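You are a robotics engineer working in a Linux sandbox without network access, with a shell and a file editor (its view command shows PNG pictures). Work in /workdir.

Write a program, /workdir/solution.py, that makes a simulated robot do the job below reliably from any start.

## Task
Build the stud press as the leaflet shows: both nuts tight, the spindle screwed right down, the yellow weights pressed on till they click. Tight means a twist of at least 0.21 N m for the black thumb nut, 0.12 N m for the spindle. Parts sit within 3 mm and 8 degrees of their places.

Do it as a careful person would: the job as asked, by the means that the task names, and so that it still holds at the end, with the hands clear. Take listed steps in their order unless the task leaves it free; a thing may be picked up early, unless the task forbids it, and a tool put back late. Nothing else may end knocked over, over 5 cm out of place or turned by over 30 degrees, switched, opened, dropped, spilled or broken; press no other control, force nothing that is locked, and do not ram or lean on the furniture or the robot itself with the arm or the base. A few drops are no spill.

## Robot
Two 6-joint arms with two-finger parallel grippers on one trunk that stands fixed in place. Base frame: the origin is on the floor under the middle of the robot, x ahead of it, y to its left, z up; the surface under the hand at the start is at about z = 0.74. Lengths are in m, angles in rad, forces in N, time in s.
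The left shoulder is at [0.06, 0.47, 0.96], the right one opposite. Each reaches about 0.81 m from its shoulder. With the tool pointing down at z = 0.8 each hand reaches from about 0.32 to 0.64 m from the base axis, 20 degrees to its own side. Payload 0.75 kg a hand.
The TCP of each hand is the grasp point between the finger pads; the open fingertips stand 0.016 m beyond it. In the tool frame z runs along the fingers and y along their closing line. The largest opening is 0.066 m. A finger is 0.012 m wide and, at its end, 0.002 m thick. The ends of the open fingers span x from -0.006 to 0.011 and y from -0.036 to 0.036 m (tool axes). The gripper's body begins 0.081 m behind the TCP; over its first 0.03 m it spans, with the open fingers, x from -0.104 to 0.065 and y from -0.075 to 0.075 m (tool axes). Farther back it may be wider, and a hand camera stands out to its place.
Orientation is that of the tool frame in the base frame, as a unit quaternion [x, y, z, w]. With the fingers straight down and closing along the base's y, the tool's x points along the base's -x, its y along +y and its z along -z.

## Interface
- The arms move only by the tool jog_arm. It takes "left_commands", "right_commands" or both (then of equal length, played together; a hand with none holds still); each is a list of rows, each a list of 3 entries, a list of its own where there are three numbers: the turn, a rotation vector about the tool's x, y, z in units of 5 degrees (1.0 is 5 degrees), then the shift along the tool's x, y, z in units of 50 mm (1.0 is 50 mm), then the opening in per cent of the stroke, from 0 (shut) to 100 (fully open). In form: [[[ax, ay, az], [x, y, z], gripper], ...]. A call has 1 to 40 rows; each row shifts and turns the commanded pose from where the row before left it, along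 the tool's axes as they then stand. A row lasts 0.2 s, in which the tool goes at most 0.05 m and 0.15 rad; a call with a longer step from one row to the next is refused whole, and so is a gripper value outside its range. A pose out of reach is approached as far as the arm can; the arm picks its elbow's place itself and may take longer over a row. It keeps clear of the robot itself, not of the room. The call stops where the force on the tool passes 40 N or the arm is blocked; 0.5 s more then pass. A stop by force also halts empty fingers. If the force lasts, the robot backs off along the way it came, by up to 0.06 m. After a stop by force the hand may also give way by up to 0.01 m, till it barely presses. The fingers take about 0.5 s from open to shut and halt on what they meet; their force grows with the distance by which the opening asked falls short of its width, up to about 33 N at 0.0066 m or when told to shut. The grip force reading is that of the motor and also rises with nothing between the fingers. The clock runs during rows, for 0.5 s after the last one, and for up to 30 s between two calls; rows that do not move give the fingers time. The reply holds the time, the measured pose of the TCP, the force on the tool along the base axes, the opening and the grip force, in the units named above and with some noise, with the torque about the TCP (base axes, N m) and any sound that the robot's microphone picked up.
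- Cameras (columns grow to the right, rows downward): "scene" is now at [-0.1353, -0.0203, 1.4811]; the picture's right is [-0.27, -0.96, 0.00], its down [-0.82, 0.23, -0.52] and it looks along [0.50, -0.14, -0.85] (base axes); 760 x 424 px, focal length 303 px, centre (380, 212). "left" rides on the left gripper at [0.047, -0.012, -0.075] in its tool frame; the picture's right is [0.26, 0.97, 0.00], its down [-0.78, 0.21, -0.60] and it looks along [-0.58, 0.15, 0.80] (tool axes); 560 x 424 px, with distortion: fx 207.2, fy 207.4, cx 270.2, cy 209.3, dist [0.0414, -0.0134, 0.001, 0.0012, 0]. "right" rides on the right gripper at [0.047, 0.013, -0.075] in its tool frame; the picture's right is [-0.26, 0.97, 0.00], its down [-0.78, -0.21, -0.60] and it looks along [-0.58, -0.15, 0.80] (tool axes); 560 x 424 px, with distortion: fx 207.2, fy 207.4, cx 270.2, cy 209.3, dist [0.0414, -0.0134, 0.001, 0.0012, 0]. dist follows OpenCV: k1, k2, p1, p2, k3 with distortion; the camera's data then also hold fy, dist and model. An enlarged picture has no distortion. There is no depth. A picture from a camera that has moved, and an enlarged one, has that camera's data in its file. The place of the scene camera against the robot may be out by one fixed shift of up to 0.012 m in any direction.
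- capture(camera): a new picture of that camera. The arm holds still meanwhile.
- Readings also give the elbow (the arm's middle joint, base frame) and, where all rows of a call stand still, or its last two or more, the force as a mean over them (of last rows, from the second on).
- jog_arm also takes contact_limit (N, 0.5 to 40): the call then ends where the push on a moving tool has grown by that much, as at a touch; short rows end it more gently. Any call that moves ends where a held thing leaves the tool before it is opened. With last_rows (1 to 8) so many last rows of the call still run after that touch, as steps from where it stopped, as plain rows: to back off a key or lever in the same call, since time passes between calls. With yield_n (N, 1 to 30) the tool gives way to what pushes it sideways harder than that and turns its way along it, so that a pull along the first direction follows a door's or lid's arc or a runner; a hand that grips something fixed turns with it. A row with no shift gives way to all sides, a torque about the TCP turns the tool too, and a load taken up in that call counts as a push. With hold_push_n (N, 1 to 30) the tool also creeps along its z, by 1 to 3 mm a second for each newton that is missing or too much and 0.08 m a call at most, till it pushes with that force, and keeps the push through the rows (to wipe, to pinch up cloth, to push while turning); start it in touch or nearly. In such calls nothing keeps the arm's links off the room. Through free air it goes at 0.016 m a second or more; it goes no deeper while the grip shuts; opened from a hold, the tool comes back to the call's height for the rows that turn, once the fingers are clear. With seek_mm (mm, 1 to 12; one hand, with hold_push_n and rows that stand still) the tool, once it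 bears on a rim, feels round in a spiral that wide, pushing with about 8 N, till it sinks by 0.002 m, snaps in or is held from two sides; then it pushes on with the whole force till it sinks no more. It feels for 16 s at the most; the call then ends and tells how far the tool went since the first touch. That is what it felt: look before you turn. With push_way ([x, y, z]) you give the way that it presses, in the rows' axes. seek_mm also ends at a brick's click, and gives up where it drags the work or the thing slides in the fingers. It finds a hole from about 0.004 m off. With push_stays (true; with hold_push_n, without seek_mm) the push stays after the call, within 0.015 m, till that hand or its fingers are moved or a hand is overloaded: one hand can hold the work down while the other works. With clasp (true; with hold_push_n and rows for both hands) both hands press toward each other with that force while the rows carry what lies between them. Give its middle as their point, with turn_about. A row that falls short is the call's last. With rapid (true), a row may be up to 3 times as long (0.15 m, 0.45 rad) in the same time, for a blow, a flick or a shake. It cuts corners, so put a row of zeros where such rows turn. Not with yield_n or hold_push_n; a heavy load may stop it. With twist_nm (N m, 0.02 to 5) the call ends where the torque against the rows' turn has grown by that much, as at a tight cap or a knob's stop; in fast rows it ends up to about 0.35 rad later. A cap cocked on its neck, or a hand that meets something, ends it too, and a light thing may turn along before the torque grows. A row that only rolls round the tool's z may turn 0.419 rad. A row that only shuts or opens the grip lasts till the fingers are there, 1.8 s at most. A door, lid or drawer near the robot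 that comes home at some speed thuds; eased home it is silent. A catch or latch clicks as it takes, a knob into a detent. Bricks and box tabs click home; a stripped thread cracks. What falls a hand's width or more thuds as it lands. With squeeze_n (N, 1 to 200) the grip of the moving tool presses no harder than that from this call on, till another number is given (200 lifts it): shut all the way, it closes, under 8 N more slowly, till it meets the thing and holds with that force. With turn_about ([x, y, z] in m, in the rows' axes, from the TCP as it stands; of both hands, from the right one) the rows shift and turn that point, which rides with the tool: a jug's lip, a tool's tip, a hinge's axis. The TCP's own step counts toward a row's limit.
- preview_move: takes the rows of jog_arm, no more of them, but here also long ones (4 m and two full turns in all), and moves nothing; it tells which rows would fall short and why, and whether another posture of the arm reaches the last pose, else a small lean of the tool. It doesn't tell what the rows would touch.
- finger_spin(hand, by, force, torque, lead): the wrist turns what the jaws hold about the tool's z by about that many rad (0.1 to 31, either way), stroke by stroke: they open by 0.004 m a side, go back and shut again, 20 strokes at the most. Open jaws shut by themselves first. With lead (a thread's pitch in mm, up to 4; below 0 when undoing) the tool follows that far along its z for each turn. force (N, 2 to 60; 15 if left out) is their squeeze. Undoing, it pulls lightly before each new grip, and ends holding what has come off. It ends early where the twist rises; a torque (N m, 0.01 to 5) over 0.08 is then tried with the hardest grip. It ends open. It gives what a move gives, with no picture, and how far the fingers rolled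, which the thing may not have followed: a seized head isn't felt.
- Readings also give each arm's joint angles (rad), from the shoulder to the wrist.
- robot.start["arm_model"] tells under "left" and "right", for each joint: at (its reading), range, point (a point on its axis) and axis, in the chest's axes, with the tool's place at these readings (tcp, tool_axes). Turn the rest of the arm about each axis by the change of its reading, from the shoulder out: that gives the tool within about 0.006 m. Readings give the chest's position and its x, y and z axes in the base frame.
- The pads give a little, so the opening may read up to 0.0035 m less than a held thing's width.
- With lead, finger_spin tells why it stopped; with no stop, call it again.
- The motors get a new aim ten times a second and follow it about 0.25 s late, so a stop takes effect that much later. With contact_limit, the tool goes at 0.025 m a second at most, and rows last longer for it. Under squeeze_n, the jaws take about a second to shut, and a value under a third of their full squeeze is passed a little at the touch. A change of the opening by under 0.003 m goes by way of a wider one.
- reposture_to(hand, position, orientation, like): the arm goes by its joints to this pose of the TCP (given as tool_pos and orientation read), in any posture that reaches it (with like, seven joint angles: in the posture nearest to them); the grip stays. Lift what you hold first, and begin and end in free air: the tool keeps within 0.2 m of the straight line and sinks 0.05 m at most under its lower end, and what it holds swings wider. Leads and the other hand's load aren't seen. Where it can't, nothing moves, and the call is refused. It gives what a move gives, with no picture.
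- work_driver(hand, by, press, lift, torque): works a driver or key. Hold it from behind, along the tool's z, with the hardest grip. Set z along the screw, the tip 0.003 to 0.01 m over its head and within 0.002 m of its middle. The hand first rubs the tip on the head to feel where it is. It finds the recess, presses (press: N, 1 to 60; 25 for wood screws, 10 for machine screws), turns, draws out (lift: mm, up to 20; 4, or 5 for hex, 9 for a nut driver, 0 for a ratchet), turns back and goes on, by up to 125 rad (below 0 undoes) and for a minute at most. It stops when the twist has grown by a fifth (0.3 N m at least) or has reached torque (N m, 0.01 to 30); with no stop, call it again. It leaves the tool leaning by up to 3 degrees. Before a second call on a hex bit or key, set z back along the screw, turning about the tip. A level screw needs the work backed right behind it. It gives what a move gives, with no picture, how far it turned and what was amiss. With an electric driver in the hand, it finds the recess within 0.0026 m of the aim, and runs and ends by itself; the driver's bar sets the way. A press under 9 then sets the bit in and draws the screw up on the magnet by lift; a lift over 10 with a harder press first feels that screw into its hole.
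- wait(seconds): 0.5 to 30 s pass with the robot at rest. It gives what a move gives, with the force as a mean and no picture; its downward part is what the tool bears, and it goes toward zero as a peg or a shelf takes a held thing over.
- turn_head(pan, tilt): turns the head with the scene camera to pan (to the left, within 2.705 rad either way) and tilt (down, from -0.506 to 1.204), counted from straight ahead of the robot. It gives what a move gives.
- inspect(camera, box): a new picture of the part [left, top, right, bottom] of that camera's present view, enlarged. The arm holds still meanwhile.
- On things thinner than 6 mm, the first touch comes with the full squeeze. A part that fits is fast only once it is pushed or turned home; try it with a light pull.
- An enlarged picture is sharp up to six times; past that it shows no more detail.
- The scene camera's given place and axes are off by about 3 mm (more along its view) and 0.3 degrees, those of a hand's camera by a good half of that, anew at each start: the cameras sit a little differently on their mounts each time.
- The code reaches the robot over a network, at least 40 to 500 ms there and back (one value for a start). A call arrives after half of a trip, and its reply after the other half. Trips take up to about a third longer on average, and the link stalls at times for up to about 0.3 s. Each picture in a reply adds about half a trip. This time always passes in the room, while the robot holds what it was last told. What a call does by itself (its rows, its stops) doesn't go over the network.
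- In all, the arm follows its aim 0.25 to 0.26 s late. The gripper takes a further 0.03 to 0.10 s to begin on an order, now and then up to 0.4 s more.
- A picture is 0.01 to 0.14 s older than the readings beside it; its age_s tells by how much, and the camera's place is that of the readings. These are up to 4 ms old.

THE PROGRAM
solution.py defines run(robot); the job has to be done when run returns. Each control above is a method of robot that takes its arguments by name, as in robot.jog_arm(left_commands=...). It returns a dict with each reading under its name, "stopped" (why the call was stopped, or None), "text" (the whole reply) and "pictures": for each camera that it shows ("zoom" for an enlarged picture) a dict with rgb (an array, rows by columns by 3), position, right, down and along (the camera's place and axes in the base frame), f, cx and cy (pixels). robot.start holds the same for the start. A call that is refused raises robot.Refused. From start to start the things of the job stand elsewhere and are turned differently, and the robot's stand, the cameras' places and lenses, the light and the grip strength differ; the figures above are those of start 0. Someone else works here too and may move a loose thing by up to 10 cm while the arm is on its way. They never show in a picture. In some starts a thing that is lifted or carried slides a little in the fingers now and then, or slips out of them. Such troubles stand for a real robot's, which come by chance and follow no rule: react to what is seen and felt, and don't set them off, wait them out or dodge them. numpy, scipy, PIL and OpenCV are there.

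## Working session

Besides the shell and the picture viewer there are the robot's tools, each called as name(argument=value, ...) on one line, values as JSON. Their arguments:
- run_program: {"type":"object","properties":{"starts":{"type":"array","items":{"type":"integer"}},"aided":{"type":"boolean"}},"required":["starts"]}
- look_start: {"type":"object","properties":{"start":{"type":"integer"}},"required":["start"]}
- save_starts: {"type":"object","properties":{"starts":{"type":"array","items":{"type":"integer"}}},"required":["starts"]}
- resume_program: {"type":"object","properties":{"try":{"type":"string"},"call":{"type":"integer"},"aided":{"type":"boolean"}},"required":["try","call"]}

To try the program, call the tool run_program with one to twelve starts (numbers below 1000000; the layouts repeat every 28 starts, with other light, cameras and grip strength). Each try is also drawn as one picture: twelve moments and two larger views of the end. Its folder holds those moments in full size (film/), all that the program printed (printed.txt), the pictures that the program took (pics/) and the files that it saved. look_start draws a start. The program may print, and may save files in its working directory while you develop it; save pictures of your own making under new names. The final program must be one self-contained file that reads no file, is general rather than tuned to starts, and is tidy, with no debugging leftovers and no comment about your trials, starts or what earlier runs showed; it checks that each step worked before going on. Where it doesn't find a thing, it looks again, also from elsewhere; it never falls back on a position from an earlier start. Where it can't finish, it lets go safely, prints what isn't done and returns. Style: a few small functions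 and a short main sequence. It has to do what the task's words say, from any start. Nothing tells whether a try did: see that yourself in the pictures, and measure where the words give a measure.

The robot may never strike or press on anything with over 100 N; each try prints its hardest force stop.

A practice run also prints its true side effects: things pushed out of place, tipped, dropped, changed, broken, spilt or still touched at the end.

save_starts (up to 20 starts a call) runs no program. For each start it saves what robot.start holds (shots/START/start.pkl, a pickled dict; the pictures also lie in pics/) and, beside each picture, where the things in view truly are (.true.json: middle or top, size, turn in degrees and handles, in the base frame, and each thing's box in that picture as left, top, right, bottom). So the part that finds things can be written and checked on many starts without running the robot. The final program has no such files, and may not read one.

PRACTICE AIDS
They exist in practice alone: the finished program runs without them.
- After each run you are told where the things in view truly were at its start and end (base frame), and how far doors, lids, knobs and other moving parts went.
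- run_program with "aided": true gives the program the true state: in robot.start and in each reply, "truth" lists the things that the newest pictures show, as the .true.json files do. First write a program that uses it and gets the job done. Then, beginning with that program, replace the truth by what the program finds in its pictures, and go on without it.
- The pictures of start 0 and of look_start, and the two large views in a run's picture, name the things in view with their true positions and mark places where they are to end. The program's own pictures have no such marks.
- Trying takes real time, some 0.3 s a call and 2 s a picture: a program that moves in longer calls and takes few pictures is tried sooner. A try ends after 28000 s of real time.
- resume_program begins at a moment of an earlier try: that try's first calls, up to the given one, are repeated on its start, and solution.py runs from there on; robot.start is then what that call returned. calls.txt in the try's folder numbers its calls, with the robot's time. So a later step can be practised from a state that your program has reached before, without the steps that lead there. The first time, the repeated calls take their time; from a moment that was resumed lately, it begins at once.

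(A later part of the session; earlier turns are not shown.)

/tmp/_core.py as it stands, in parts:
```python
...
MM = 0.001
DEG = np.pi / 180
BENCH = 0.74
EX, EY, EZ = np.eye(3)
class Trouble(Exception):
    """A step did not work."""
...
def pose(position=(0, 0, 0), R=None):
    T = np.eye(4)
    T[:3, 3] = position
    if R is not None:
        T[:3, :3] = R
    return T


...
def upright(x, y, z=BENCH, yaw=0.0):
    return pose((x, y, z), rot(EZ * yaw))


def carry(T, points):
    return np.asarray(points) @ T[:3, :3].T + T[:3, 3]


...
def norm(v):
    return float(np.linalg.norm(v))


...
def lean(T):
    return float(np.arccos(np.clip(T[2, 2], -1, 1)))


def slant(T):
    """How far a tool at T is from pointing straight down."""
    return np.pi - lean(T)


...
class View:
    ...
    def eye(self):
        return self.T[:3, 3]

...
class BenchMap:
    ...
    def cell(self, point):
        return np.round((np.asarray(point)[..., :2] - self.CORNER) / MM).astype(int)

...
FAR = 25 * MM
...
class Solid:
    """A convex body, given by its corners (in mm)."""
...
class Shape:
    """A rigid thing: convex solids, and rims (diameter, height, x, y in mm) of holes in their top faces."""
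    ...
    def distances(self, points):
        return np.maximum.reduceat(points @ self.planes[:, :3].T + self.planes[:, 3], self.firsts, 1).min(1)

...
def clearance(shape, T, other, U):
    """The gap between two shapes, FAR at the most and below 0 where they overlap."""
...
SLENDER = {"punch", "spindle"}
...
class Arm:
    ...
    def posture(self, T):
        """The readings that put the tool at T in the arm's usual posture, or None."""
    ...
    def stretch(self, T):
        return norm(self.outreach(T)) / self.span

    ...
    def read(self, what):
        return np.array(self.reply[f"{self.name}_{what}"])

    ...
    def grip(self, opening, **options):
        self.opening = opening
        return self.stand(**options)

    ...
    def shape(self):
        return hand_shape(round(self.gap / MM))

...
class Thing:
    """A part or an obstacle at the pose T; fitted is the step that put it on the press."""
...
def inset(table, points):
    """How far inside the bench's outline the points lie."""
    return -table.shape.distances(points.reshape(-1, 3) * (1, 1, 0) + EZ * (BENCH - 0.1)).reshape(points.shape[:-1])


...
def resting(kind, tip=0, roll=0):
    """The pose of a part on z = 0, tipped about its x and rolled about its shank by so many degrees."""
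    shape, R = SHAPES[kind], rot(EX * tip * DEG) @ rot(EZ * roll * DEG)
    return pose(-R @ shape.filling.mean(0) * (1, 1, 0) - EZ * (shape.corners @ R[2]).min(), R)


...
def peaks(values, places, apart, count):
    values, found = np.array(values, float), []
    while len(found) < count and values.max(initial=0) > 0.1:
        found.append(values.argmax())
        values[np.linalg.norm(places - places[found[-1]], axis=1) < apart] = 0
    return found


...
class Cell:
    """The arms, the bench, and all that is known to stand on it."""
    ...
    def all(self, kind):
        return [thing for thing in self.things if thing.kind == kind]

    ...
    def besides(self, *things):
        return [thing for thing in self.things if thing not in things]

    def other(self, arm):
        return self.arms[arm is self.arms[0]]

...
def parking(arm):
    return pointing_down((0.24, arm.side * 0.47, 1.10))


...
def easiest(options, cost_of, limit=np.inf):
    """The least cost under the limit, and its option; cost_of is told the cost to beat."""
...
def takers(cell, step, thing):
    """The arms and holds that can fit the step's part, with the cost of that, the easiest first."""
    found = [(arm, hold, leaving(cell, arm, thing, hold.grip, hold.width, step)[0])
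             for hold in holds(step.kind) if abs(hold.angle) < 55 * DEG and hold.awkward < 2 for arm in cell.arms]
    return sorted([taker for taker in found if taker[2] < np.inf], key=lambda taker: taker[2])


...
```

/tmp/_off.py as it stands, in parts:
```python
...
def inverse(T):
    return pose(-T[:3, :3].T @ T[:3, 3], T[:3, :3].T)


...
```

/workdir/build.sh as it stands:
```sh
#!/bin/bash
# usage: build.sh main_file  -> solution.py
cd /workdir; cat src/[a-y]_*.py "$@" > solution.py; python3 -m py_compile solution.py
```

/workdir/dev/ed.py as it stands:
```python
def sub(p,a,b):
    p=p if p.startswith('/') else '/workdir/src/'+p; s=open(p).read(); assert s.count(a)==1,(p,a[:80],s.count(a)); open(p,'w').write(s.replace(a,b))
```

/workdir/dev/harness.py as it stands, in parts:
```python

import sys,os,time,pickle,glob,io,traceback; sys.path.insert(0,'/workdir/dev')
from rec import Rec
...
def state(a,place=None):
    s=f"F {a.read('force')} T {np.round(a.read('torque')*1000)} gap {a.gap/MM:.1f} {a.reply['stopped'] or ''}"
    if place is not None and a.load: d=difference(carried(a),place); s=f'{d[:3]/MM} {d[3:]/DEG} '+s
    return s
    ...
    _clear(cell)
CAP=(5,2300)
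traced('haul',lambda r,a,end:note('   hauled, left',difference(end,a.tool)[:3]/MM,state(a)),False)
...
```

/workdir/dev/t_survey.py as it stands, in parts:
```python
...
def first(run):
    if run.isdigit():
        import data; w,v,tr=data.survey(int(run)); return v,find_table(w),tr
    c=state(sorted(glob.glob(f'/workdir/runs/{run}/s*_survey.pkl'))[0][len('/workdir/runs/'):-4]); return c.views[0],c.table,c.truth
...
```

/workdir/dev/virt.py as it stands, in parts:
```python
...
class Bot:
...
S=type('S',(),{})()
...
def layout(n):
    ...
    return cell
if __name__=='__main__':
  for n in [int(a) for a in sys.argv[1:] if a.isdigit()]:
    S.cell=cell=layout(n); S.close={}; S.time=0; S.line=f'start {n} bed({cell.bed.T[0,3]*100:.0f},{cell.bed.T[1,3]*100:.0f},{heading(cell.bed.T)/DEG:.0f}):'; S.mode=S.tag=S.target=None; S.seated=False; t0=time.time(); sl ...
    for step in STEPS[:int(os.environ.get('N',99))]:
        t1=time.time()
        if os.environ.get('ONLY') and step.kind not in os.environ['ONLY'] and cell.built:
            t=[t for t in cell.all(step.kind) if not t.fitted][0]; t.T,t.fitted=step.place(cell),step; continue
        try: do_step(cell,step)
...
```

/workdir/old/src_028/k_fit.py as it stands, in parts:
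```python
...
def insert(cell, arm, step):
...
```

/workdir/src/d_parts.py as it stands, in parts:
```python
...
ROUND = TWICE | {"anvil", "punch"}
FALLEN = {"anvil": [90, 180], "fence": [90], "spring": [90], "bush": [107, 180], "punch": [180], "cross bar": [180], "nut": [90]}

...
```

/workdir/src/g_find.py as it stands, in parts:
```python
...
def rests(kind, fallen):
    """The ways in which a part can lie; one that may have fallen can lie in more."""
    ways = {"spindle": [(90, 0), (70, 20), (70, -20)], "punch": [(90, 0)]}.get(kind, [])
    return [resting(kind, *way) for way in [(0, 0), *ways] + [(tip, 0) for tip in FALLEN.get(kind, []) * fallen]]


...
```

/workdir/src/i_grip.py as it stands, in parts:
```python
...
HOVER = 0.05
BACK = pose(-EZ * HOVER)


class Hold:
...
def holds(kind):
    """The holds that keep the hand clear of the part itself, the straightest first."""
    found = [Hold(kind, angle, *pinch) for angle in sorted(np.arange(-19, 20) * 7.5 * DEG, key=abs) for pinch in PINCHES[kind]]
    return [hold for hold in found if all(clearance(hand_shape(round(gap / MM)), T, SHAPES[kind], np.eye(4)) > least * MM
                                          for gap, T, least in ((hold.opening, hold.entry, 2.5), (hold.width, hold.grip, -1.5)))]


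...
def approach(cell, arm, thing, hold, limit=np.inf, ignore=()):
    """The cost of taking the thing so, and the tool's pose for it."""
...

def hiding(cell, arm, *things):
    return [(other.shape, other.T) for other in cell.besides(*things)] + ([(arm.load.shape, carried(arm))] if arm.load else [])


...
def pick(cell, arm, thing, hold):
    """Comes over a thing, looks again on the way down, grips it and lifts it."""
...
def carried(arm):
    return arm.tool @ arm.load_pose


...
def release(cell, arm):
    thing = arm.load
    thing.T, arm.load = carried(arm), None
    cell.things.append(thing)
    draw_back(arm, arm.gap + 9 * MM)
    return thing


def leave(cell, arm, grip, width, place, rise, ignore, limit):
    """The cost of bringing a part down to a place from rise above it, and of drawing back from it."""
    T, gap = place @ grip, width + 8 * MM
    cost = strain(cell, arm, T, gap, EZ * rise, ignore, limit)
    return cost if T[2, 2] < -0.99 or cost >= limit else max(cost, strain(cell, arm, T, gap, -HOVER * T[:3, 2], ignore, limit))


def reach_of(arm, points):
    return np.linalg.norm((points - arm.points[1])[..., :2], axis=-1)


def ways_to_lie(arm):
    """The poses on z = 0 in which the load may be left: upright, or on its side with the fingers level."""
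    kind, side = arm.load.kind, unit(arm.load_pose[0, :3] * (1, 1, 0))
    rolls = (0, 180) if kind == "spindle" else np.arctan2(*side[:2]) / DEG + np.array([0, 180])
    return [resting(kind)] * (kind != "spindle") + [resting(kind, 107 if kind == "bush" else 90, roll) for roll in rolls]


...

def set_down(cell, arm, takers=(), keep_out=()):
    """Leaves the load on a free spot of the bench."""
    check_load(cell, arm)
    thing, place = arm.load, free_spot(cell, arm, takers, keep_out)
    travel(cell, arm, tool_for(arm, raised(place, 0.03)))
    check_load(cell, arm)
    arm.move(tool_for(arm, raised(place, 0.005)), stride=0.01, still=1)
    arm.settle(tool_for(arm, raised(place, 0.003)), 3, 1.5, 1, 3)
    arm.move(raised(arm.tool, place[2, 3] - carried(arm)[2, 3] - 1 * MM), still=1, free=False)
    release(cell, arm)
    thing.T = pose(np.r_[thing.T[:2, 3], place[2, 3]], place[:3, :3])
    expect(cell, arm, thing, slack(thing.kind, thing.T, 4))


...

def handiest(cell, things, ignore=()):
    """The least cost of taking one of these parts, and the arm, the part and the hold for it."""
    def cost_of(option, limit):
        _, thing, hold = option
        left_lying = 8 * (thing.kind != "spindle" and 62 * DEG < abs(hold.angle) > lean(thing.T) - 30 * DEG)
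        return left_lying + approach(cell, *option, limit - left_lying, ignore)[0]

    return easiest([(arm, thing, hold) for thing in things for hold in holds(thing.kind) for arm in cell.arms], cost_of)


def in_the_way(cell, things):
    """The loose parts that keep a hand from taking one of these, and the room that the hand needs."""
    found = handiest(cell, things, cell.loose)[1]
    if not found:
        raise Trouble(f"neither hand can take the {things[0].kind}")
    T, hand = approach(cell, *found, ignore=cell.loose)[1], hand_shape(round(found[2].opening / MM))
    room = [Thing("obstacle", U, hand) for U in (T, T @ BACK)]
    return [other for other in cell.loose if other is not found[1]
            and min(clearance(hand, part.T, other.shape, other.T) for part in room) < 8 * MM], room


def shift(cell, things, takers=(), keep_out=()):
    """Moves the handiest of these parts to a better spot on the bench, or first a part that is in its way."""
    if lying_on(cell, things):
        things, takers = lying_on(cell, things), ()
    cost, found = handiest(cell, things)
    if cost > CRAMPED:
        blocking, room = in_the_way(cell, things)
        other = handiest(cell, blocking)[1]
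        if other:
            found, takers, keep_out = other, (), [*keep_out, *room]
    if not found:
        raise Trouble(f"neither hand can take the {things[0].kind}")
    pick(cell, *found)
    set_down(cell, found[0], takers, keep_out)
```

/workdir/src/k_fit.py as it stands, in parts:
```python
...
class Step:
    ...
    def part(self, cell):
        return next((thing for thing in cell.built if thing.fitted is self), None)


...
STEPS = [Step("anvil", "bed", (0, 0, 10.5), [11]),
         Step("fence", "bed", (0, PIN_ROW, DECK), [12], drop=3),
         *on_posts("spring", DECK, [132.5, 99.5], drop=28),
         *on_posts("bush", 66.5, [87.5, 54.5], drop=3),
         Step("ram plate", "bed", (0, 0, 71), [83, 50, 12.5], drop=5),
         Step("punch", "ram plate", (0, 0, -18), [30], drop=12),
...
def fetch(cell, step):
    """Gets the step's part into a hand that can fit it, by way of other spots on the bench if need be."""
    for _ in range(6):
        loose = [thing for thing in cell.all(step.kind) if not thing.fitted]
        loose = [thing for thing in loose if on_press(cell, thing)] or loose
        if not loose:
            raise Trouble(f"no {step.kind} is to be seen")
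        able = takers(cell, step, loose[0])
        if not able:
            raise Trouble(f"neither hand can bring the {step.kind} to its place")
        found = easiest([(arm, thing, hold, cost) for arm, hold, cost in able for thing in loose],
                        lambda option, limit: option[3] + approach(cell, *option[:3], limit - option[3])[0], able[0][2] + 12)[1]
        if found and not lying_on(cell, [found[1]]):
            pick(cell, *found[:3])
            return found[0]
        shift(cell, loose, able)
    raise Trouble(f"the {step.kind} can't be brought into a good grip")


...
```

```bash
cd /workdir && python3 - <<'E'
import re
p='/workdir/src/i_grip.py'; s=open(p).read()
a=s.index('def ways_to_lie'); b=s.index('def set_down')
s=s[:a]+'''def ways_to_lie(kind, grip):
    """The poses on z = 0 in which a part may be left: upright, or tipped over with the fingers closing level."""
    roll = {"spindle": 0, "fence": 90}.get(kind, -np.arctan2(grip[1, 1], grip[0, 1]) / DEG)
    return [resting(kind)] * (kind != "spindle") + [resting(kind, 107 if kind == "bush" else 90, roll + half) for half in (0, 180)]


def free_spot(cell, arm, thing, grip, width, takers, keep_out, limit=np.inf):
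    """The cost of the best place at which to leave a part that is held so, and that place.

    If it may be, the place is clear of the things keep_out, and one of the takers (arm, hold, cost) can take the part there.
    """
    spots, others = np.mgrid[0.24:0.62:0.02, -0.46:0.55:0.02, BENCH:1].reshape(3, -1).T, cell.besides(thing)

    def near(other):
        return other.shape.distances(carry(inverse(other.T), spots + EZ * 4 * MM)) < 0.03

    spots = spots[(inset(cell.table, spots) > 0.04) & ~np.any([near(other) for other in others], 0)]
    costs = (np.linalg.norm(spots - thing.middle, axis=1) / 0.4 + sum(near(other) for other in keep_out)
             + sum(((reach_of(user, spots) - 0.4) / 0.15) ** 2 for user in {arm, *[taker[0] for taker in takers[:1]]}))

    def cost_of(option, limit):
        cost, place = option
        cost += (lean(place) > 1) * (3 if thing.kind in SLENDER else 25) + (slant(place @ grip) / (35 * DEG)) ** 2
        if cost >= limit or arm.stretch(place @ grip) > 0.985 or inset(cell.table, carry(place, thing.shape.corners)).min() < 0.012:
            return np.inf
        room = min(clearance(thing.shape, place, other.shape, other.T) for other in others)
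        if room < 0.01:
            return np.inf
        cost += (FAR - room) / 0.005 + 8 * sum(clearance(thing.shape, place, other.shape, other.T) < 0.02 for other in keep_out)
        cost += leave(cell, arm, grip, width, place, HOVER, [thing], limit - cost)
        if takers and cost < limit:
            cost += min(DETOUR, taking(cell, takers, [Thing(thing.kind, place)], min(DETOUR, limit - cost), [thing])[0])
        return cost

    cost, found = easiest([(costs[k], upright(*spots[k], yaw) @ rest) for k in peaks(100 - costs, spots, 0.025, 100)
                           for rest in ways_to_lie(thing.kind, grip) for yaw in np.arange(0, 360, 30) * DEG], cost_of, limit)
    return cost, found and found[1]


'''+s[b:]
s=s.replace('''    thing, place = arm.load, free_spot(cell, arm, takers, keep_out)
''','''    thing = arm.load
    thing.T = carried(arm)
    place = free_spot(cell, arm, thing, inverse(arm.load_pose), arm.hold.width, takers, keep_out)[1]
    if place is None:
        raise Trouble(f"there is no free spot for the {thing.kind}")
''')
a=s.index('def handiest'); b=s.index('def in_the_way')
s=s[:a]+'''def handiest(cell, things, ignore=()):
    """The least cost of taking one of these parts, and the arm, the part and the hold for it."""
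    return taking(cell, [(arm, hold, 0) for thing in things for hold in holds(thing.kind) for arm in cell.arms], things, ignore=ignore)


'''+s[b:]
open(p,'w').write(s)
E
grep -n "handiest" src/*.py
```

```text
src/i_grip.py:244:def handiest(cell, things, ignore=()):
src/i_grip.py:251:    found = handiest(cell, things, cell.loose)[1]
src/i_grip.py:261:    """Moves the handiest of these parts to a better spot on the bench, or first a part that is in its way."""
src/i_grip.py:264:    cost, found = handiest(cell, things)
src/i_grip.py:267:        other = handiest(cell, blocking)[1]
```

```bash
cd /workdir && python3 - <<'E'
import sys; sys.path.insert(0,'/workdir/dev')
from ed import sub
p='/workdir/src/i_grip.py'; s=open(p).read()
a=s.index('def handiest'); b=s.index('def in_the_way')
s=s[:a]+'''def handiest(cell, things, ignore=()):
    """The least cost of taking one of these parts, and the arm, the part and the hold for it."""
    def left_lying(thing, hold):
        return 8 * (thing.kind != "spindle" and 62 * DEG < abs(hold.angle) > lean(thing.T) - 30 * DEG)

    return taking(cell, [(arm, thing, hold, left_lying(thing, hold))
                         for thing in things for hold in holds(thing.kind) for arm in cell.arms], ignore=ignore)


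def with_foresight(cell, first, takers, keep_out):
    """The arm, part and hold first; or, if they lead to no good place for the part, others that do."""
    thing = first[1]

    def cost_of(option, limit):
        arm, _, hold = option
        cost = approach(cell, *option, limit)[0]
        return cost + (cost < limit and free_spot(cell, arm, thing, hold.grip, hold.width, takers, keep_out, limit - cost)[0])

    cost = cost_of(first, np.inf)
    if cost < approach(cell, *first)[0] + 20:
        return first
    others = [taking(cell, [(arm, thing, hold, 0) for hold in holds(thing.kind) if abs(hold.angle - angle * DEG) < 8 * DEG])[1]
              for angle in (45, -45, 25, -25, 0, 135, -135) for arm in cell.arms]
    return easiest(filter(None, others), cost_of, cost - 3)[1] or first


'''+s[b:]
open(p,'w').write(s)
sub('i_grip.py','''def hiding(cell''','''def taking(cell, options, limit=np.inf, ignore=()):
    """Of the options (arm, part, hold, further cost), the least cost in all, and its arm, part and hold."""
    cost, found = easiest(options, lambda option, most: option[3] + approach(cell, *option[:3], most - option[3], ignore)[0], limit)
    return cost, found and found[:3]


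def hiding(cell''')
sub('i_grip.py','''        if takers and cost < limit:
            cost += min(DETOUR, taking(cell, takers, [Thing(thing.kind, place)], min(DETOUR, limit - cost), [thing])[0])
        return cost
''','''        options = [(taker, Thing(thing.kind, place), hold, further) for taker, hold, further in takers if cost < limit]
        return cost + (min(DETOUR, taking(cell, options, min(DETOUR, limit - cost), [thing])[0]) if options else 0)
''')
sub('i_grip.py','''BACK = pose(-EZ * HOVER)
''','''BACK = pose(-EZ * HOVER)
DETOUR = 40
''')
sub('i_grip.py','''    pick(cell, *found)
    set_down(cell, found[0], takers, keep_out)''','''    arm, thing, hold = with_foresight(cell, found, takers, keep_out)
    pick(cell, arm, thing, hold)
    set_down(cell, arm, takers, keep_out)''')
sub('k_fit.py','''    for _ in range(6):
        loose''','''    for margin in (12, 20, 40, 80, 80, 80):
        loose''')
sub('k_fit.py','''        found = easiest([(arm, thing, hold, cost) for arm, hold, cost in able for thing in loose],
                        lambda option, limit: option[3] + approach(cell, *option[:3], limit - option[3])[0], able[0][2] + 12)[1]
''','''        found = taking(cell, [(arm, thing, hold, cost) for arm, hold, cost in able for thing in loose], able[0][2] + margin)[1]
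''')
sub('k_fit.py','pick(cell, *found[:3])','pick(cell, *found)')
sub('d_parts.py','''FALLEN = {"anvil": [90, 180], "fence": [90], "spring": [90], "bush": [107, 180], "punch": [180], "cross bar": [180], "nut": [90]}''',
'''FALLEN = {"anvil": [(90, 0), (180, 0)], "fence": [(90, 0), (90, 90)], "spring": [(90, 0)], "bush": [(107, 0), (180, 0)],
          "punch": [(180, 0)], "cross bar": [(180, 0)], "nut": [(90, 0)]}''')
sub('g_find.py','''[(0, 0), *ways] + [(tip, 0) for tip in FALLEN.get(kind, []) * fallen]]''','''[(0, 0), *ways] + FALLEN.get(kind, []) * fallen]''')
s=open('/workdir/dev/virt.py').read()
s=s.replace("if __name__=='__main__':\n  for n in [int(a) for a in sys.argv[1:] if a.isdigit()]:\n    S.cell=cell=layout(n);","""def logged_state(p):
    import off
    c=off.state(p); cell=Cell(Bot(0)); sol=lambda c:Shape(Solid(c/MM))
    cell.things=[Thing(t.kind,t.T,sol(t.shape.corners) if t.kind=='obstacle' else None) for t in c.things]
    for t,u in zip(cell.things,c.things): t.fitted=u.fitted and STEPS[off.STEPS.index(u.fitted)]
    cell.table=Thing('obstacle',np.eye(4),sol(c.table.shape.corners)); cell.fixtures.append(cell.table)
    for arm in cell.arms: arm.q=arm.posture(parking(arm))
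    return cell
if __name__=='__main__':
  for n in [a for a in sys.argv[1:] if a!='-v']:
    S.cell=cell=layout(int(n)) if n.isdigit() else logged_state(n); n=n.replace('/','_');""")
s=s.replace("        t1=time.time()\n","        t1=time.time()\n        if step.part(cell): continue\n")
open('/workdir/dev/virt.py','w').write(s)
E
./build.sh dev/harness.py; cat dev/lib.py | head -12; ls runs/032_start6/s0*survey* | tr '\n' ' '; (N=2 ./py dev/virt.py 032_start10/s0378 > /tmp/a1.txt 2>&1 & N=2 ./py dev/virt.py $(ls runs/032_start6/s0[0-3]*survey* | tail -1 | cut -c6-22) > /tmp/a2.txt 2>&1; wait); tail -n 12 /tmp/a1.txt /tmp/a2.txt
```

```text
import sys,glob,pickle,time; sys.path.insert(0,'/workdir/dev'); sys.path.insert(0,'/workdir')
import numpy as np
np.set_printoptions(precision=2,suppress=True,linewidth=170)
_src=''.join(open(f).read() for f in sorted(glob.glob('/workdir/src/[a-y]_*.py')))
open('/tmp/_core.py','w').write(_src)
exec(compile(_src,'/tmp/_core.py','exec'),globals())
from mont import mont
def asview(d):
    v=View.__new__(View); v.__dict__.update(d); return v
def rect(v,T,w,h,s,grid=10):
    """plane z=0 of T, w x h mm, s px/mm"""
    xs=(np.arange(int(w*s))-w*s/2)/s*MM; ys=-(np.arange(int(h*s))-h*s/2)/s*MM
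runs/032_start6/s0080_survey.pkl runs/032_start6/s0204_survey.pkl runs/032_start6/s0283_survey.pkl runs/032_start6/s0487_survey.pkl runs/032_start6/s0696_survey.pkl runs/032_start6/s0746_survey.pkl runs/032_start6/s0796_survey.pkl runs/032_start6/s0846_survey.pkl ==> /tmp/a1.txt <==
start 032_start10_s0378 bed(35,1,-46): fenL-38>(38,34) fenL7 | sim 73s cpu 28s ['fence 28s']

==> /tmp/a2.txt <==
start 032_start6_s0283_ bed(35,0,-70): anvL22 fenR-45~7>(28,-10) fenR7 | sim 119s cpu 14s []
    close: anvil/put/hand/bed 1.9
```

```bash
cd /workdir && python3 - <<'E'
s=open('/workdir/dev/virt.py').read()
s=s.replace("    for step in STEPS[:int(","""    if os.environ.get('FALL'):
        k,*v=os.environ['FALL'].split(','); tip,roll,x,y,yaw=map(float,v); [t for t in cell.all(k) if not t.fitted][0].T=upright(x,y,BENCH,yaw*DEG)@resting(k,tip,roll)
    for step in STEPS[:int(""")
open('/workdir/dev/virt.py','w').write(s)
E
S=032_start6/s0283
(for f in fence,90,90,0.28,-0.1,0 fence,90,0,0.42,0.28,30 anvil,180,0,0.42,0.28,0; do FALL=$f N=2 ./py dev/virt.py $S; done > /tmp/a1.txt 2>&1 & for f in fence,90,0,0.45,-0.25,70 anvil,90,0,0.45,-0.25,70; do FALL=$f N=2 ./py dev/virt.py $S; done > /tmp/a2.txt 2>&1; wait); cat /tmp/a1.txt /tmp/a2.txt | cut -c1-300
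```

```text
start 032_start6_s0283 bed(35,0,-70): anvL22 fenR-52>(28,-10) fenR7 | sim 123s cpu 51s ['fence 41s']
    close: anvil/put/hand/bed 1.9
start 032_start6_s0283 bed(35,0,-70): anvL22 fenL22>(55,44,lying) fenL-60>(44,33,lying) fenL52>(32,46) fenL0 | sim 180s cpu 150s ['fence 143s']
    close: anvil/put/hand/bed 1.9
start 032_start6_s0283 bed(35,0,-70): spiL-90>(27,11,lying) anvL-142>(45,45,lying) anvL45 fenR-45~7>(28,-10) fenR7 | sim 202s cpu 56s ['anvil 50s']
    close: anvil/pick/hand/cross bar -0.3, anvil/put/hand/bed 0.7
start 032_start6_s0283 bed(35,0,-70): anvL22 fenR-38>(27,-6,lying) fenR60>(29,-10,lying) fenR-60>(29,-10,lying) fenR-60>(29,-10,lying) fenR-60>(29,-10,lying) fenR-60>(29,-10,lying) !!fence: the fence can't be brought into a good grip | sim 240s cpu 478s []
    close: anvil/put/hand/bed 1.9
start 032_start6_s0283 bed(35,0,-70): wasR0>(46,-34) anvR-52 fenR-45~7>(28,-10) fenR7 | sim 152s cpu 68s ['anvil 62s']
    close: washer/set/hand/table -1.5, anvil/put/hand/bed -0.1
```

```bash
cd /workdir && python3 - <<'E'
import sys; sys.path.insert(0,'/workdir/dev')
from ed import sub
sub('i_grip.py','''        options = [(taker, Thing(thing.kind, place), hold, further) for taker, hold, further in takers if cost < limit]
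''','''        options = [(taker, Thing(thing.kind, place), hold, further)
                   for taker, hold, further in [*takers, *righters * int(lean(place) > 1)] if cost < limit]
''')
sub('i_grip.py','''    def cost_of(option, limit):
        cost, place = option
''','''    righters = [(arm, hold, DETOUR / 2) for hold in holds(thing.kind) if takers and thing.kind not in SLENDER
                and 35 * DEG < abs(hold.angle) < 50 * DEG and abs(hold.grip[2, 1]) < 0.1 and not hold.awkward]

    def cost_of(option, limit):
        cost, place = option
''')
E
S=032_start6/s0283
(for f in fence,90,0,0.42,0.28,30; do FALL=$f N=2 ./py dev/virt.py $S; done > /tmp/a1.txt 2>&1 & for f in fence,90,0,0.45,-0.25,70; do FALL=$f N=2 ./py dev/virt.py $S; done > /tmp/a2.txt 2>&1; wait); cat /tmp/a1.txt /tmp/a2.txt | cut -c1-300
```

```text
start 032_start6_s0283 bed(35,0,-70): anvL22 fenL22>(55,44,lying) fenL60>(44,33,lying) fenL-60>(44,33,lying) fenL52>(32,46) fenL0 | sim 213s cpu 201s ['fence 191s']
    close: anvil/put/hand/bed 1.9
start 032_start6_s0283 bed(35,0,-70): anvL22 fenR142>(27,-14,lying) fenR-52>(28,-10) fenR7 | sim 159s cpu 132s ['fence 121s']
    close: anvil/put/hand/bed 1.9
```

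```bash
cd /workdir && cat dev/rec.py | head -30; sed -i 's/^CAP=(5,2300)/CAP=(5,2700)/' dev/harness.py; ./build.sh dev/harness.py; python3 -m pyflakes solution.py 2>/dev/null | head; (ONLY=punch,spindle,weight ./py dev/virt.py 13 > /tmp/a1.txt 2>&1 & ONLY=punch,spindle ./py dev/virt.py 4 > /tmp/a2.txt 2>&1; wait); cat /tmp/a1.txt /tmp/a2.txt | cut -c1-400
```

```text
import numpy as np
class Rec:
    """counts calls, keeps the latest truth"""
    def __init__(s,robot): s._r=robot; s.start=robot.start; s.Refused=robot.Refused; s.calls=0; s.clock=0; s.truth={}; s._t(robot.start)
    def _t(s,r):
        s.clock=r.get('clock',s.clock)
        for t in r.get('truth',[]):
            L=s.truth.setdefault(t['name'],[])
            L[:]=[u for u in L if np.hypot(*(np.array(u['centre'])-t['centre'])[:2])>0.012]+[t]
    def __getattr__(s,n):
        if n.startswith('__'): raise AttributeError(n)
        def f(**k):
            r=getattr(s._r,n)(**k); s.calls+=1; s._t(r); s.last=r; return r
        return f
start 13 bed(41,3,113): nutR0>(30,-14) TOWR30s0>(37,-1,74;31) fenL0>(30,14) TOWL0s0>(33,1,109;3) anvL22 punL45 spiL-7 weiR0 weiR-15 | sim 457s cpu 35s []
    close: anvil/put/hand/bed 1.9, punch/fly/hand/ram plate 1.4
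start 4 bed(53,14,-81): fenL0>(32,22) TOWL30s0>(49,14,-117;166) TOWL15s0>(38,12,-161;87) sprR0>(34,-16) nutL0>(48,22) nutR0>(34,-22) TOWL30s0>(34,0,-116;8) anvL-30 punL45 spiL-90>(31,21,lying) spiL-52 | sim 586s cpu 61s ['anvil 33s']
    close: anvil/put/hand/bed 1.7
```

```bash
cd /workdir && cp -r src old/src_033
```

```text
(no output)
```

run_program(starts=[1,4,6,12,14,15,16,17], aided=false)

```text
start 1: the program ran to its end; ended at 2185 s after 1289 calls; force stops 0; side effects: none; picture: runs/033_start1/film.png
truly, at the start (base frame, m): press bed middle [0.468, 0.15, 0.817], turned -88.0 degrees; black anvil die middle [0.463, 0.297, 0.783], turned -101.0 degrees; white fence bar middle [0.314, -0.114, 0.748], turned 131.0 degrees; ram plate middle [0.297, 0.325, 0.746], turned -108.0 degrees; steel punch die middle [0.332, 0.162, 0.765], turned 101.0 degrees; blue cross bar middle [0.381, 0.352, 0.748], turned -90.0 degrees; red rubber spring middle [0.461, -0.055, 0.762], turned -107.0 degrees; brass guide bush middle [0.56, 0.006, 0.748], turned 32.0 degrees; thick washer middle [0.256, -0.196, 0.755], turned -109.0 degrees; red rubber spring middle [0.507, 0.01, 0.762], turned -41.0 degrees; brass guide bush middle [0.363, 0.072, 0.748], turned -84.0 degrees; thick washer middle [0.309, -0.215, 0.755], turned -109.0 degrees; black thumb nut middle [0.338, -0.005, 0.747], turned 139.0 degrees; black thumb nut middle [0.394, -0.133, 0.747], turned 116.0 degrees; spindle middle [0.526, 0.487, 0.751], turned -94.0 degrees; yellow fly weight middle [0.422, -0.241, 0.753], turned -159.0 degrees
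truly, at the end (base frame, m): press bed middle [0.274, 0.003, 0.817], turned -85.0 degrees; black anvil die middle [0.269, 0.002, 0.763], turned -70.0 degrees; white fence bar middle [0.312, 0.007, 0.77], turned -85.0 degrees; ram plate middle [0.268, 0.003, 0.818], turned -85.0 degrees; steel punch die middle [0.268, 0.004, 0.819], turned 91.0 degrees; blue cross bar middle [0.268, 0.003, 0.87], turned -85.0 degrees; red rubber spring middle [0.273, -0.055, 0.784], turned -177.0 degrees; red rubber spring middle [0.263, 0.061, 0.784], turned -126.0 degrees; black thumb nut middle [0.263, 0.06, 0.887], turned 77.0 degrees; black thumb nut middle [0.273, -0.055, 0.887], turned 72.0 degrees; spindle middle [0.268, 0.003, 0.887], turned -78.0 degrees; yellow fly weight middle [0.258, 0.05, 0.93], turned -116.0 degrees; yellow fly weight middle [0.278, -0.044, 0.93], turned -43.0 degrees; hip section middle [0.31, -0.51, 0.758], turned -90.0 degrees; neck section middle [0.3, -0.39, 0.75], turned -60.0 degrees; wooden top knob middle [0.405, -0.52, 0.755], turned 90.0 degrees
The press is built.

start 4: the program ran to its end; ended at 2743 s after 1440 calls; force stops 0; side effects: none; picture: runs/033_start4/film.png
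truly, at the start (base frame, m): press bed middle [0.522, 0.143, 0.817], turned -82.0 degrees; black anvil die middle [0.533, 0.295, 0.783], turned -83.0 degrees; white fence bar middle [0.42, 0.088, 0.748], turned 105.0 degrees; ram plate middle [0.369, 0.278, 0.746], turned 104.0 degrees; steel punch die middle [0.626, 0.028, 0.765], turned 142.0 degrees; blue cross bar middle [0.44, 0.352, 0.748], turned -88.0 degrees; red rubber spring middle [0.371, -0.06, 0.762], turned -176.0 degrees; brass guide bush middle [0.573, 0.004, 0.748], turned 15.0 degrees; thick washer middle [0.423, -0.214, 0.755], turned -84.0 degrees; red rubber spring middle [0.638, -0.105, 0.762], turned 28.0 degrees; brass guide bush middle [0.456, -0.046, 0.748], turned -78.0 degrees; thick washer middle [0.479, -0.209, 0.755], turned -84.0 degrees; black thumb nut middle [0.306, -0.025, 0.747], turned 15.0 degrees; black thumb nut middle [0.319, -0.096, 0.747], turned -166.0 degrees; spindle middle [0.557, 0.54, 0.751], turned -41.0 degrees; yellow fly weight middle [0.579, -0.223, 0.753], turned 133.0 degrees
truly, at the end (base frame, m): press bed middle [0.332, -0.01, 0.817], turned -110.0 degrees; black anvil die middle [0.327, -0.009, 0.763], turned -140.0 degrees; white fence bar middle [0.368, -0.022, 0.77], turned -110.0 degrees; ram plate middle [0.328, -0.009, 0.818], turned -110.0 degrees; steel punch die middle [0.327, -0.009, 0.819], turned -180.0 degrees; blue cross bar middle [0.327, -0.009, 0.87], turned -110.0 degrees; red rubber spring middle [0.346, 0.046, 0.784], turned -157.0 degrees; brass guide bush middle [0.347, 0.046, 0.815], turned 70.0 degrees; thick washer middle [0.347, 0.046, 0.878], turned -20.0 degrees; red rubber spring middle [0.307, -0.063, 0.784], turned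 -5.0 degrees; thick washer middle [0.307, -0.063, 0.878], turned -95.0 degrees; black thumb nut middle [0.347, 0.047, 0.887], turned -37.0 degrees; black thumb nut middle [0.307, -0.063, 0.887], turned 172.0 degrees; spindle middle [0.327, -0.009, 0.886], turned -99.0 degrees; yellow fly weight middle [0.334, 0.039, 0.929], turned -145.0 degrees; yellow fly weight middle [0.319, -0.056, 0.929], turned 85.0 degrees
That didn't work: the bush slipped out of the fingers
That didn't work: the fingers missed the bush
That didn't work: the fingers missed the bush
That didn't work: the weight isn't where it was
dev cap reached

start 6: the program ran to its end; ended at 1900 s after 1283 calls; force stops 0; side effects: none; picture: runs/033_start6/film.png
truly, at the start (base frame, m): press bed middle [0.462, 0.045, 0.817], turned -81.0 degrees; black anvil die middle [0.517, 0.207, 0.783], turned -87.0 degrees; white fence bar middle [0.654, -0.087, 0.748], turned 96.0 degrees; ram plate middle [0.348, 0.061, 0.746], turned -90.0 degrees; steel punch die middle [0.325, 0.26, 0.765], turned -10.0 degrees; blue cross bar middle [0.401, 0.266, 0.748], turned -94.0 degrees; red rubber spring middle [0.283, -0.024, 0.762], turned 74.0 degrees; brass guide bush middle [0.369, -0.099, 0.748], turned 8.0 degrees; thick washer middle [0.385, -0.274, 0.755], turned -91.0 degrees; red rubber spring middle [0.327, -0.314, 0.762], turned 164.0 degrees; brass guide bush middle [0.588, -0.05, 0.748], turned 98.0 degrees; thick washer middle [0.441, -0.275, 0.755], turned -91.0 degrees; black thumb nut middle [0.412, -0.152, 0.747], turned 39.0 degrees; black thumb nut middle [0.328, -0.25, 0.747], turned -11.0 degrees; spindle middle [0.444, 0.24, 0.761], turned -51.0 degrees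; yellow fly weight middle [0.4, -0.342, 0.753], turned -26.0 degrees
truly, at the end (base frame, m): press bed middle [0.324, 0.009, 0.817], turned -52.0 degrees; black anvil die middle [0.32, 0.005, 0.763], turned -97.0 degrees; white fence bar middle [0.355, 0.031, 0.77], turned 128.0 degrees; ram plate middle [0.321, 0.004, 0.818], turned -52.0 degrees; steel punch die middle [0.321, 0.005, 0.819], turned -32.0 degrees; blue cross bar middle [0.32, 0.005, 0.87], turned -52.0 degrees; red rubber spring middle [0.284, 0.05, 0.784], turned 53.0 degrees; red rubber spring middle [0.355, -0.041, 0.784], turned -143.0 degrees; brass guide bush middle [0.355, -0.041, 0.815], turned 53.0 degrees; black thumb nut middle [0.284, 0.051, 0.887], turned 67.0 degrees; black thumb nut middle [0.355, -0.041, 0.887], turned -36.0 degrees; spindle middle [0.32, 0.005, 0.886], turned 128.0 degrees; yellow fly weight middle [0.35, -0.033, 0.929], turned -77.0 degrees; yellow fly weight middle [0.291, 0.042, 0.929], turned 104.0 degrees; neck section middle [0.3, -0.49, 0.75], turned -60.0 degrees; hip section middle [0.31, -0.61, 0.758], turned -90.0 degrees
The press is built.

start 12: the program ran to its end; ended at 1602 s after 1081 calls; force stops 0; side effects: none; picture: runs/033_start12/film.png
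truly, at the start (base frame, m): press bed middle [0.422, -0.037, 0.817], turned 70.0 degrees; black anvil die middle [0.486, 0.149, 0.783], turned -86.0 degrees; white fence bar middle [0.414, -0.2, 0.748], turned 81.0 degrees; ram plate middle [0.342, 0.173, 0.746], turned 82.0 degrees; steel punch die middle [0.411, 0.182, 0.765], turned 89.0 degrees; blue cross bar middle [0.302, 0.321, 0.748], turned -154.0 degrees; red rubber spring middle [0.409, -0.427, 0.762], turned 160.0 degrees; brass guide bush middle [0.358, -0.398, 0.748], turned 176.0 degrees; thick washer middle [0.295, -0.335, 0.755], turned -89.0 degrees; red rubber spring middle [0.588, -0.19, 0.762], turned 87.0 degrees; brass guide bush middle [0.265, -0.209, 0.748], turned 70.0 degrees; thick washer middle [0.351, -0.334, 0.755], turned -89.0 degrees; black thumb nut middle [0.309, -0.139, 0.747], turned 100.0 degrees; black thumb nut middle [0.346, -0.235, 0.747], turned 6.0 degrees; spindle middle [0.49, 0.385, 0.751], turned -20.0 degrees; yellow fly weight middle [0.546, -0.261, 0.753], turned 95.0 degrees
truly, at the end (base frame, m): press bed middle [0.299, -0.012, 0.817], turned 96.0 degrees; black anvil die middle [0.305, -0.012, 0.763], turned -129.0 degrees; white fence bar middle [0.262, -0.016, 0.77], turned 96.0 degrees; ram plate middle [0.306, -0.011, 0.818], turned -84.0 degrees; steel punch die middle [0.306, -0.012, 0.819], turned 80.0 degrees; blue cross bar middle [0.305, -0.013, 0.87], turned -84.0 degrees; red rubber spring middle [0.299, 0.047, 0.784], turned 105.0 degrees; thick washer middle [0.299, 0.045, 0.878], turned -159.0 degrees; red rubber spring middle [0.311, -0.07, 0.784], turned 95.0 degrees; brass guide bush middle [0.311, -0.069, 0.815], turned 30.0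 degrees; thick washer middle [0.312, -0.069, 0.878], turned -129.0 degrees; black thumb nut middle [0.299, 0.046, 0.887], turned 76.0 degrees; black thumb nut middle [0.311, -0.069, 0.887], turned -18.0 degrees; spindle middle [0.305, -0.013, 0.887], turned 99.0 degrees; yellow fly weight middle [0.312, -0.06, 0.929], turned -166.0 degrees; yellow fly weight middle [0.297, 0.035, 0.929], turned -140.0 degrees
That didn't work: the nut slipped out of the fingers
The press is built.

start 14: the program ran to its end; ended at 2122 s after 1323 calls; force stops 0; side effects: none; picture: runs/033_start14/film.png
truly, at the start (base frame, m): press bed middle [0.62, -0.064, 0.817], turned 103.0 degrees; black anvil die middle [0.528, 0.162, 0.783], turned -68.0 degrees; white fence bar middle [0.357, 0.107, 0.748], turned 155.0 degrees; ram plate middle [0.311, 0.385, 0.746], turned 103.0 degrees; steel punch die middle [0.599, 0.186, 0.765], turned -99.0 degrees; blue cross bar middle [0.422, 0.447, 0.748], turned -69.0 degrees; red rubber spring middle [0.316, -0.346, 0.762], turned 35.0 degrees; brass guide bush middle [0.293, -0.126, 0.748], turned 111.0 degrees; thick washer middle [0.299, -0.244, 0.755], turned -87.0 degrees; red rubber spring middle [0.462, -0.22, 0.762], turned -70.0 degrees; brass guide bush middle [0.297, 0.047, 0.748], turned -30.0 degrees; thick washer middle [0.355, -0.241, 0.755], turned -87.0 degrees; black thumb nut middle [0.397, -0.101, 0.747], turned -123.0 degrees; black thumb nut middle [0.395, -0.188, 0.747], turned -13.0 degrees; spindle middle [0.476, 0.292, 0.787], turned 22.0 degrees; yellow fly weight middle [0.571, -0.354, 0.753], turned 110.0 degrees
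truly, at the end (base frame, m): press bed middle [0.319, 0.0, 0.817], turned -77.0 degrees; black anvil die middle [0.314, -0.001, 0.763], turned -122.0 degrees; white fence bar middle [0.356, 0.01, 0.77], turned 104.0 degrees; ram plate middle [0.313, -0.001, 0.818], turned -76.0 degrees; steel punch die middle [0.313, 0.0, 0.819], turned -101.0 degrees; blue cross bar middle [0.314, -0.001, 0.87], turned -77.0 degrees; red rubber spring middle [0.326, -0.058, 0.784], turned 64.0 degrees; red rubber spring middle [0.299, 0.056, 0.784], turned -43.0 degrees; black thumb nut middle [0.327, -0.058, 0.887], turned -171.0 degrees; black thumb nut middle [0.3, 0.055, 0.887], turned 27.0 degrees; spindle middle [0.314, -0.001, 0.886], turned -76.0 degrees; yellow fly weight middle [0.302, 0.046, 0.929], turned 172.0 degrees; yellow fly weight middle [0.326, -0.047, 0.929], turned 93.0 degrees; neck section middle [0.35, -0.44, 0.75], turned -60.0 degrees; hip section middle [0.36, -0.56, 0.758], turned -90.0 degrees; rib section middle [0.46, -0.43, 0.754], turned -110.0 degrees
That didn't work: the bush isn't where it was
That didn't work: the weight slipped out of the fingers
The press is built.

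start 15: the program ran to its end; ended at 2554 s after 1513 calls; force stops 0; side effects: none; picture: runs/033_start15/film.png
truly, at the start (base frame, m): press bed middle [0.495, -0.077, 0.817], turned -90.0 degrees; black anvil die middle [0.579, 0.144, 0.783], turned -91.0 degrees; white fence bar middle [0.38, -0.022, 0.748], turned -158.0 degrees; ram plate middle [0.369, 0.188, 0.746], turned -86.0 degrees; steel punch die middle [0.303, 0.038, 0.765], turned 134.0 degrees; blue cross bar middle [0.438, 0.127, 0.748], turned 94.0 degrees; red rubber spring middle [0.508, -0.221, 0.762], turned -155.0 degrees; brass guide bush middle [0.553, -0.422, 0.748], turned 20.0 degrees; thick washer middle [0.301, -0.367, 0.755], turned -89.0 degrees; red rubber spring middle [0.624, -0.138, 0.762], turned 172.0 degrees; brass guide bush middle [0.385, -0.089, 0.748], turned -30.0 degrees; thick washer middle [0.357, -0.366, 0.755], turned -89.0 degrees; black thumb nut middle [0.373, -0.151, 0.747], turned 131.0 degrees; black thumb nut middle [0.408, -0.293, 0.747], turned -148.0 degrees; spindle middle [0.503, 0.249, 0.758], turned 109.0 degrees; yellow fly weight middle [0.486, -0.339, 0.753], turned -101.0 degrees
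truly, at the end (base frame, m): press bed middle [0.353, -0.002, 0.817], turned -47.0 degrees; black anvil die middle [0.349, -0.006, 0.763], turned -131.0 degrees; white fence bar middle [0.382, 0.024, 0.77], turned 133.0 degrees; ram plate middle [0.349, -0.005, 0.818], turned -47.0 degrees; steel punch die middle [0.349, -0.005, 0.819], turned 118.0 degrees; blue cross bar middle [0.35, -0.006, 0.87], turned 133.0 degrees; red rubber spring middle [0.31, 0.037, 0.784], turned -141.0 degrees; thick washer middle [0.389, -0.048, 0.878], turned -137.0 degrees; red rubber spring middle [0.389, -0.048, 0.784], turned -122.0 degrees; brass guide bush middle [0.389, -0.048, 0.815], turned -60.0 degrees; thick washer middle [0.309, 0.036, 0.878], turned 13.0 degrees; black thumb nut middle [0.309, 0.036, 0.887], turned 111.0 degrees; black thumb nut middle [0.389, -0.048, 0.887], turned 165.0 degrees; spindle middle [0.35, -0.006, 0.887], turned -39.0 degrees; yellow fly weight middle [0.387, -0.036, 0.93], turned -156.0 degrees; yellow fly weight middle [0.313, 0.025, 0.93], turned 82.0 degrees
That didn't work: the spindle can't be taken as planned
That didn't work: the spindle doesn't go on
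The press is built.

start 16: the program ran to its end; ended at 2134 s after 1329 calls; force stops 0; side effects: none; picture: runs/033_start16/film.png
truly, at the start (base frame, m): press bed middle [0.479, 0.007, 0.817], turned -91.0 degrees; black anvil die middle [0.485, 0.199, 0.783], turned -91.0 degrees; white fence bar middle [0.621, -0.099, 0.748], turned -101.0 degrees; ram plate middle [0.29, 0.248, 0.746], turned -117.0 degrees; steel punch die middle [0.298, 0.27, 0.777], turned 97.0 degrees; blue cross bar middle [0.383, 0.215, 0.748], turned -95.0 degrees; red rubber spring middle [0.382, 0.079, 0.762], turned -74.0 degrees; brass guide bush middle [0.293, -0.066, 0.748], turned 11.0 degrees; thick washer middle [0.36, -0.291, 0.755], turned -85.0 degrees; red rubber spring middle [0.326, -0.224, 0.762], turned 168.0 degrees; brass guide bush middle [0.343, -0.012, 0.748], turned -123.0 degrees; thick washer middle [0.416, -0.287, 0.755], turned -85.0 degrees; black thumb nut middle [0.254, -0.18, 0.747], turned 18.0 degrees; black thumb nut middle [0.37, -0.147, 0.747], turned 100.0 degrees; spindle middle [0.44, 0.422, 0.751], turned 41.0 degrees; yellow fly weight middle [0.591, -0.195, 0.753], turned -19.0 degrees
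truly, at the end (base frame, m): press bed middle [0.298, -0.021, 0.817], turned 180.0 degrees; black anvil die middle [0.298, -0.015, 0.763], turned -31.0 degrees; white fence bar middle [0.298, -0.059, 0.77], turned 179.0 degrees; ram plate middle [0.298, -0.014, 0.818], turned 0.0 degrees; steel punch die middle [0.298, -0.014, 0.819], turned 97.0 degrees; blue cross bar middle [0.298, -0.015, 0.87], turned 0.0 degrees; red rubber spring middle [0.24, -0.015, 0.784], turned 165.0 degrees; brass guide bush middle [0.356, -0.015, 0.815], turned 13.0 degrees; thick washer middle [0.24, -0.014, 0.878], turned -91.0 degrees; red rubber spring middle [0.356, -0.016, 0.784], turned 167.0 degrees; brass guide bush middle [0.24, -0.015, 0.815], turned -124.0 degrees; thick washer middle [0.356, -0.016, 0.878], turned -91.0 degrees; black thumb nut middle [0.24, -0.015, 0.887], turned -4.0 degrees; black thumb nut middle [0.356, -0.016, 0.887], turned 80.0 degrees; spindle middle [0.298, -0.015, 0.887], turned 5.0 degrees; yellow fly weight middle [0.25, -0.02, 0.93], turned -29.0 degrees
The press is built.

start 17: the program ran to its end; ended at 1717 s after 614 calls; force stops 1, the hardest at 40 N; side effects: none; picture: runs/033_start17/film.png
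truly, at the start (base frame, m): press bed middle [0.486, 0.014, 0.817], turned -98.0 degrees; black anvil die middle [0.493, 0.178, 0.783], turned -91.0 degrees; white fence bar middle [0.343, 0.058, 0.748], turned 17.0 degrees; ram plate middle [0.277, 0.182, 0.746], turned 82.0 degrees; steel punch die middle [0.331, 0.313, 0.765], turned -118.0 degrees; blue cross bar middle [0.344, 0.183, 0.748], turned -85.0 degrees; red rubber spring middle [0.334, -0.166, 0.762], turned 66.0 degrees; brass guide bush middle [0.672, -0.223, 0.748], turned 174.0 degrees; thick washer middle [0.365, -0.314, 0.755], turned -84.0 degrees; red rubber spring middle [0.627, -0.264, 0.762], turned 0.0 degrees; brass guide bush middle [0.466, -0.124, 0.748], turned 121.0 degrees; thick washer middle [0.421, -0.308, 0.755], turned -84.0 degrees; black thumb nut middle [0.312, -0.018, 0.747], turned -124.0 degrees; black thumb nut middle [0.451, -0.19, 0.747], turned 36.0 degrees; spindle middle [0.457, 0.328, 0.776], turned -81.0 degrees; yellow fly weight middle [0.547, -0.129, 0.753], turned 160.0 degrees
truly, at the end (base frame, m): press bed middle [0.312, 0.001, 0.817], turned -168.0 degrees; black anvil die middle [0.493, 0.178, 0.783], turned -91.0 degrees; white fence bar middle [0.423, 0.276, 0.748], turned -93.0 degrees; ram plate middle [0.277, 0.182, 0.746], turned 82.0 degrees; steel punch die middle [0.331, 0.313, 0.765], turned -118.0 degrees; blue cross bar middle [0.344, 0.183, 0.748], turned -85.0 degrees; red rubber spring middle [0.336, -0.184, 0.762], turned 67.0 degrees; brass guide bush middle [0.672, -0.223, 0.748], turned 174.0 degrees; thick washer middle [0.365, -0.314, 0.755], turned -84.0 degrees; red rubber spring middle [0.627, -0.264, 0.762], turned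 0.0 degrees; brass guide bush middle [0.395, -0.225, 0.748], turned 91.0 degrees; thick washer middle [0.421, -0.308, 0.755], turned -84.0 degrees; black thumb nut middle [0.398, 0.195, 0.747], turned -132.0 degrees; black thumb nut middle [0.451, -0.19, 0.747], turned 36.0 degrees; spindle middle [0.458, 0.326, 0.776], turned -65.0 degrees; yellow fly weight middle [0.547, -0.129, 0.753], turned 160.0 degrees
That didn't work: the anvil isn't where it was
That didn't work: the anvil isn't where it was
That didn't work: the anvil isn't where it was
That didn't work: the anvil isn't where it was
That didn't work: the anvil isn't where it was
That didn't work: the anvil isn't where it was
dev cap reached
```

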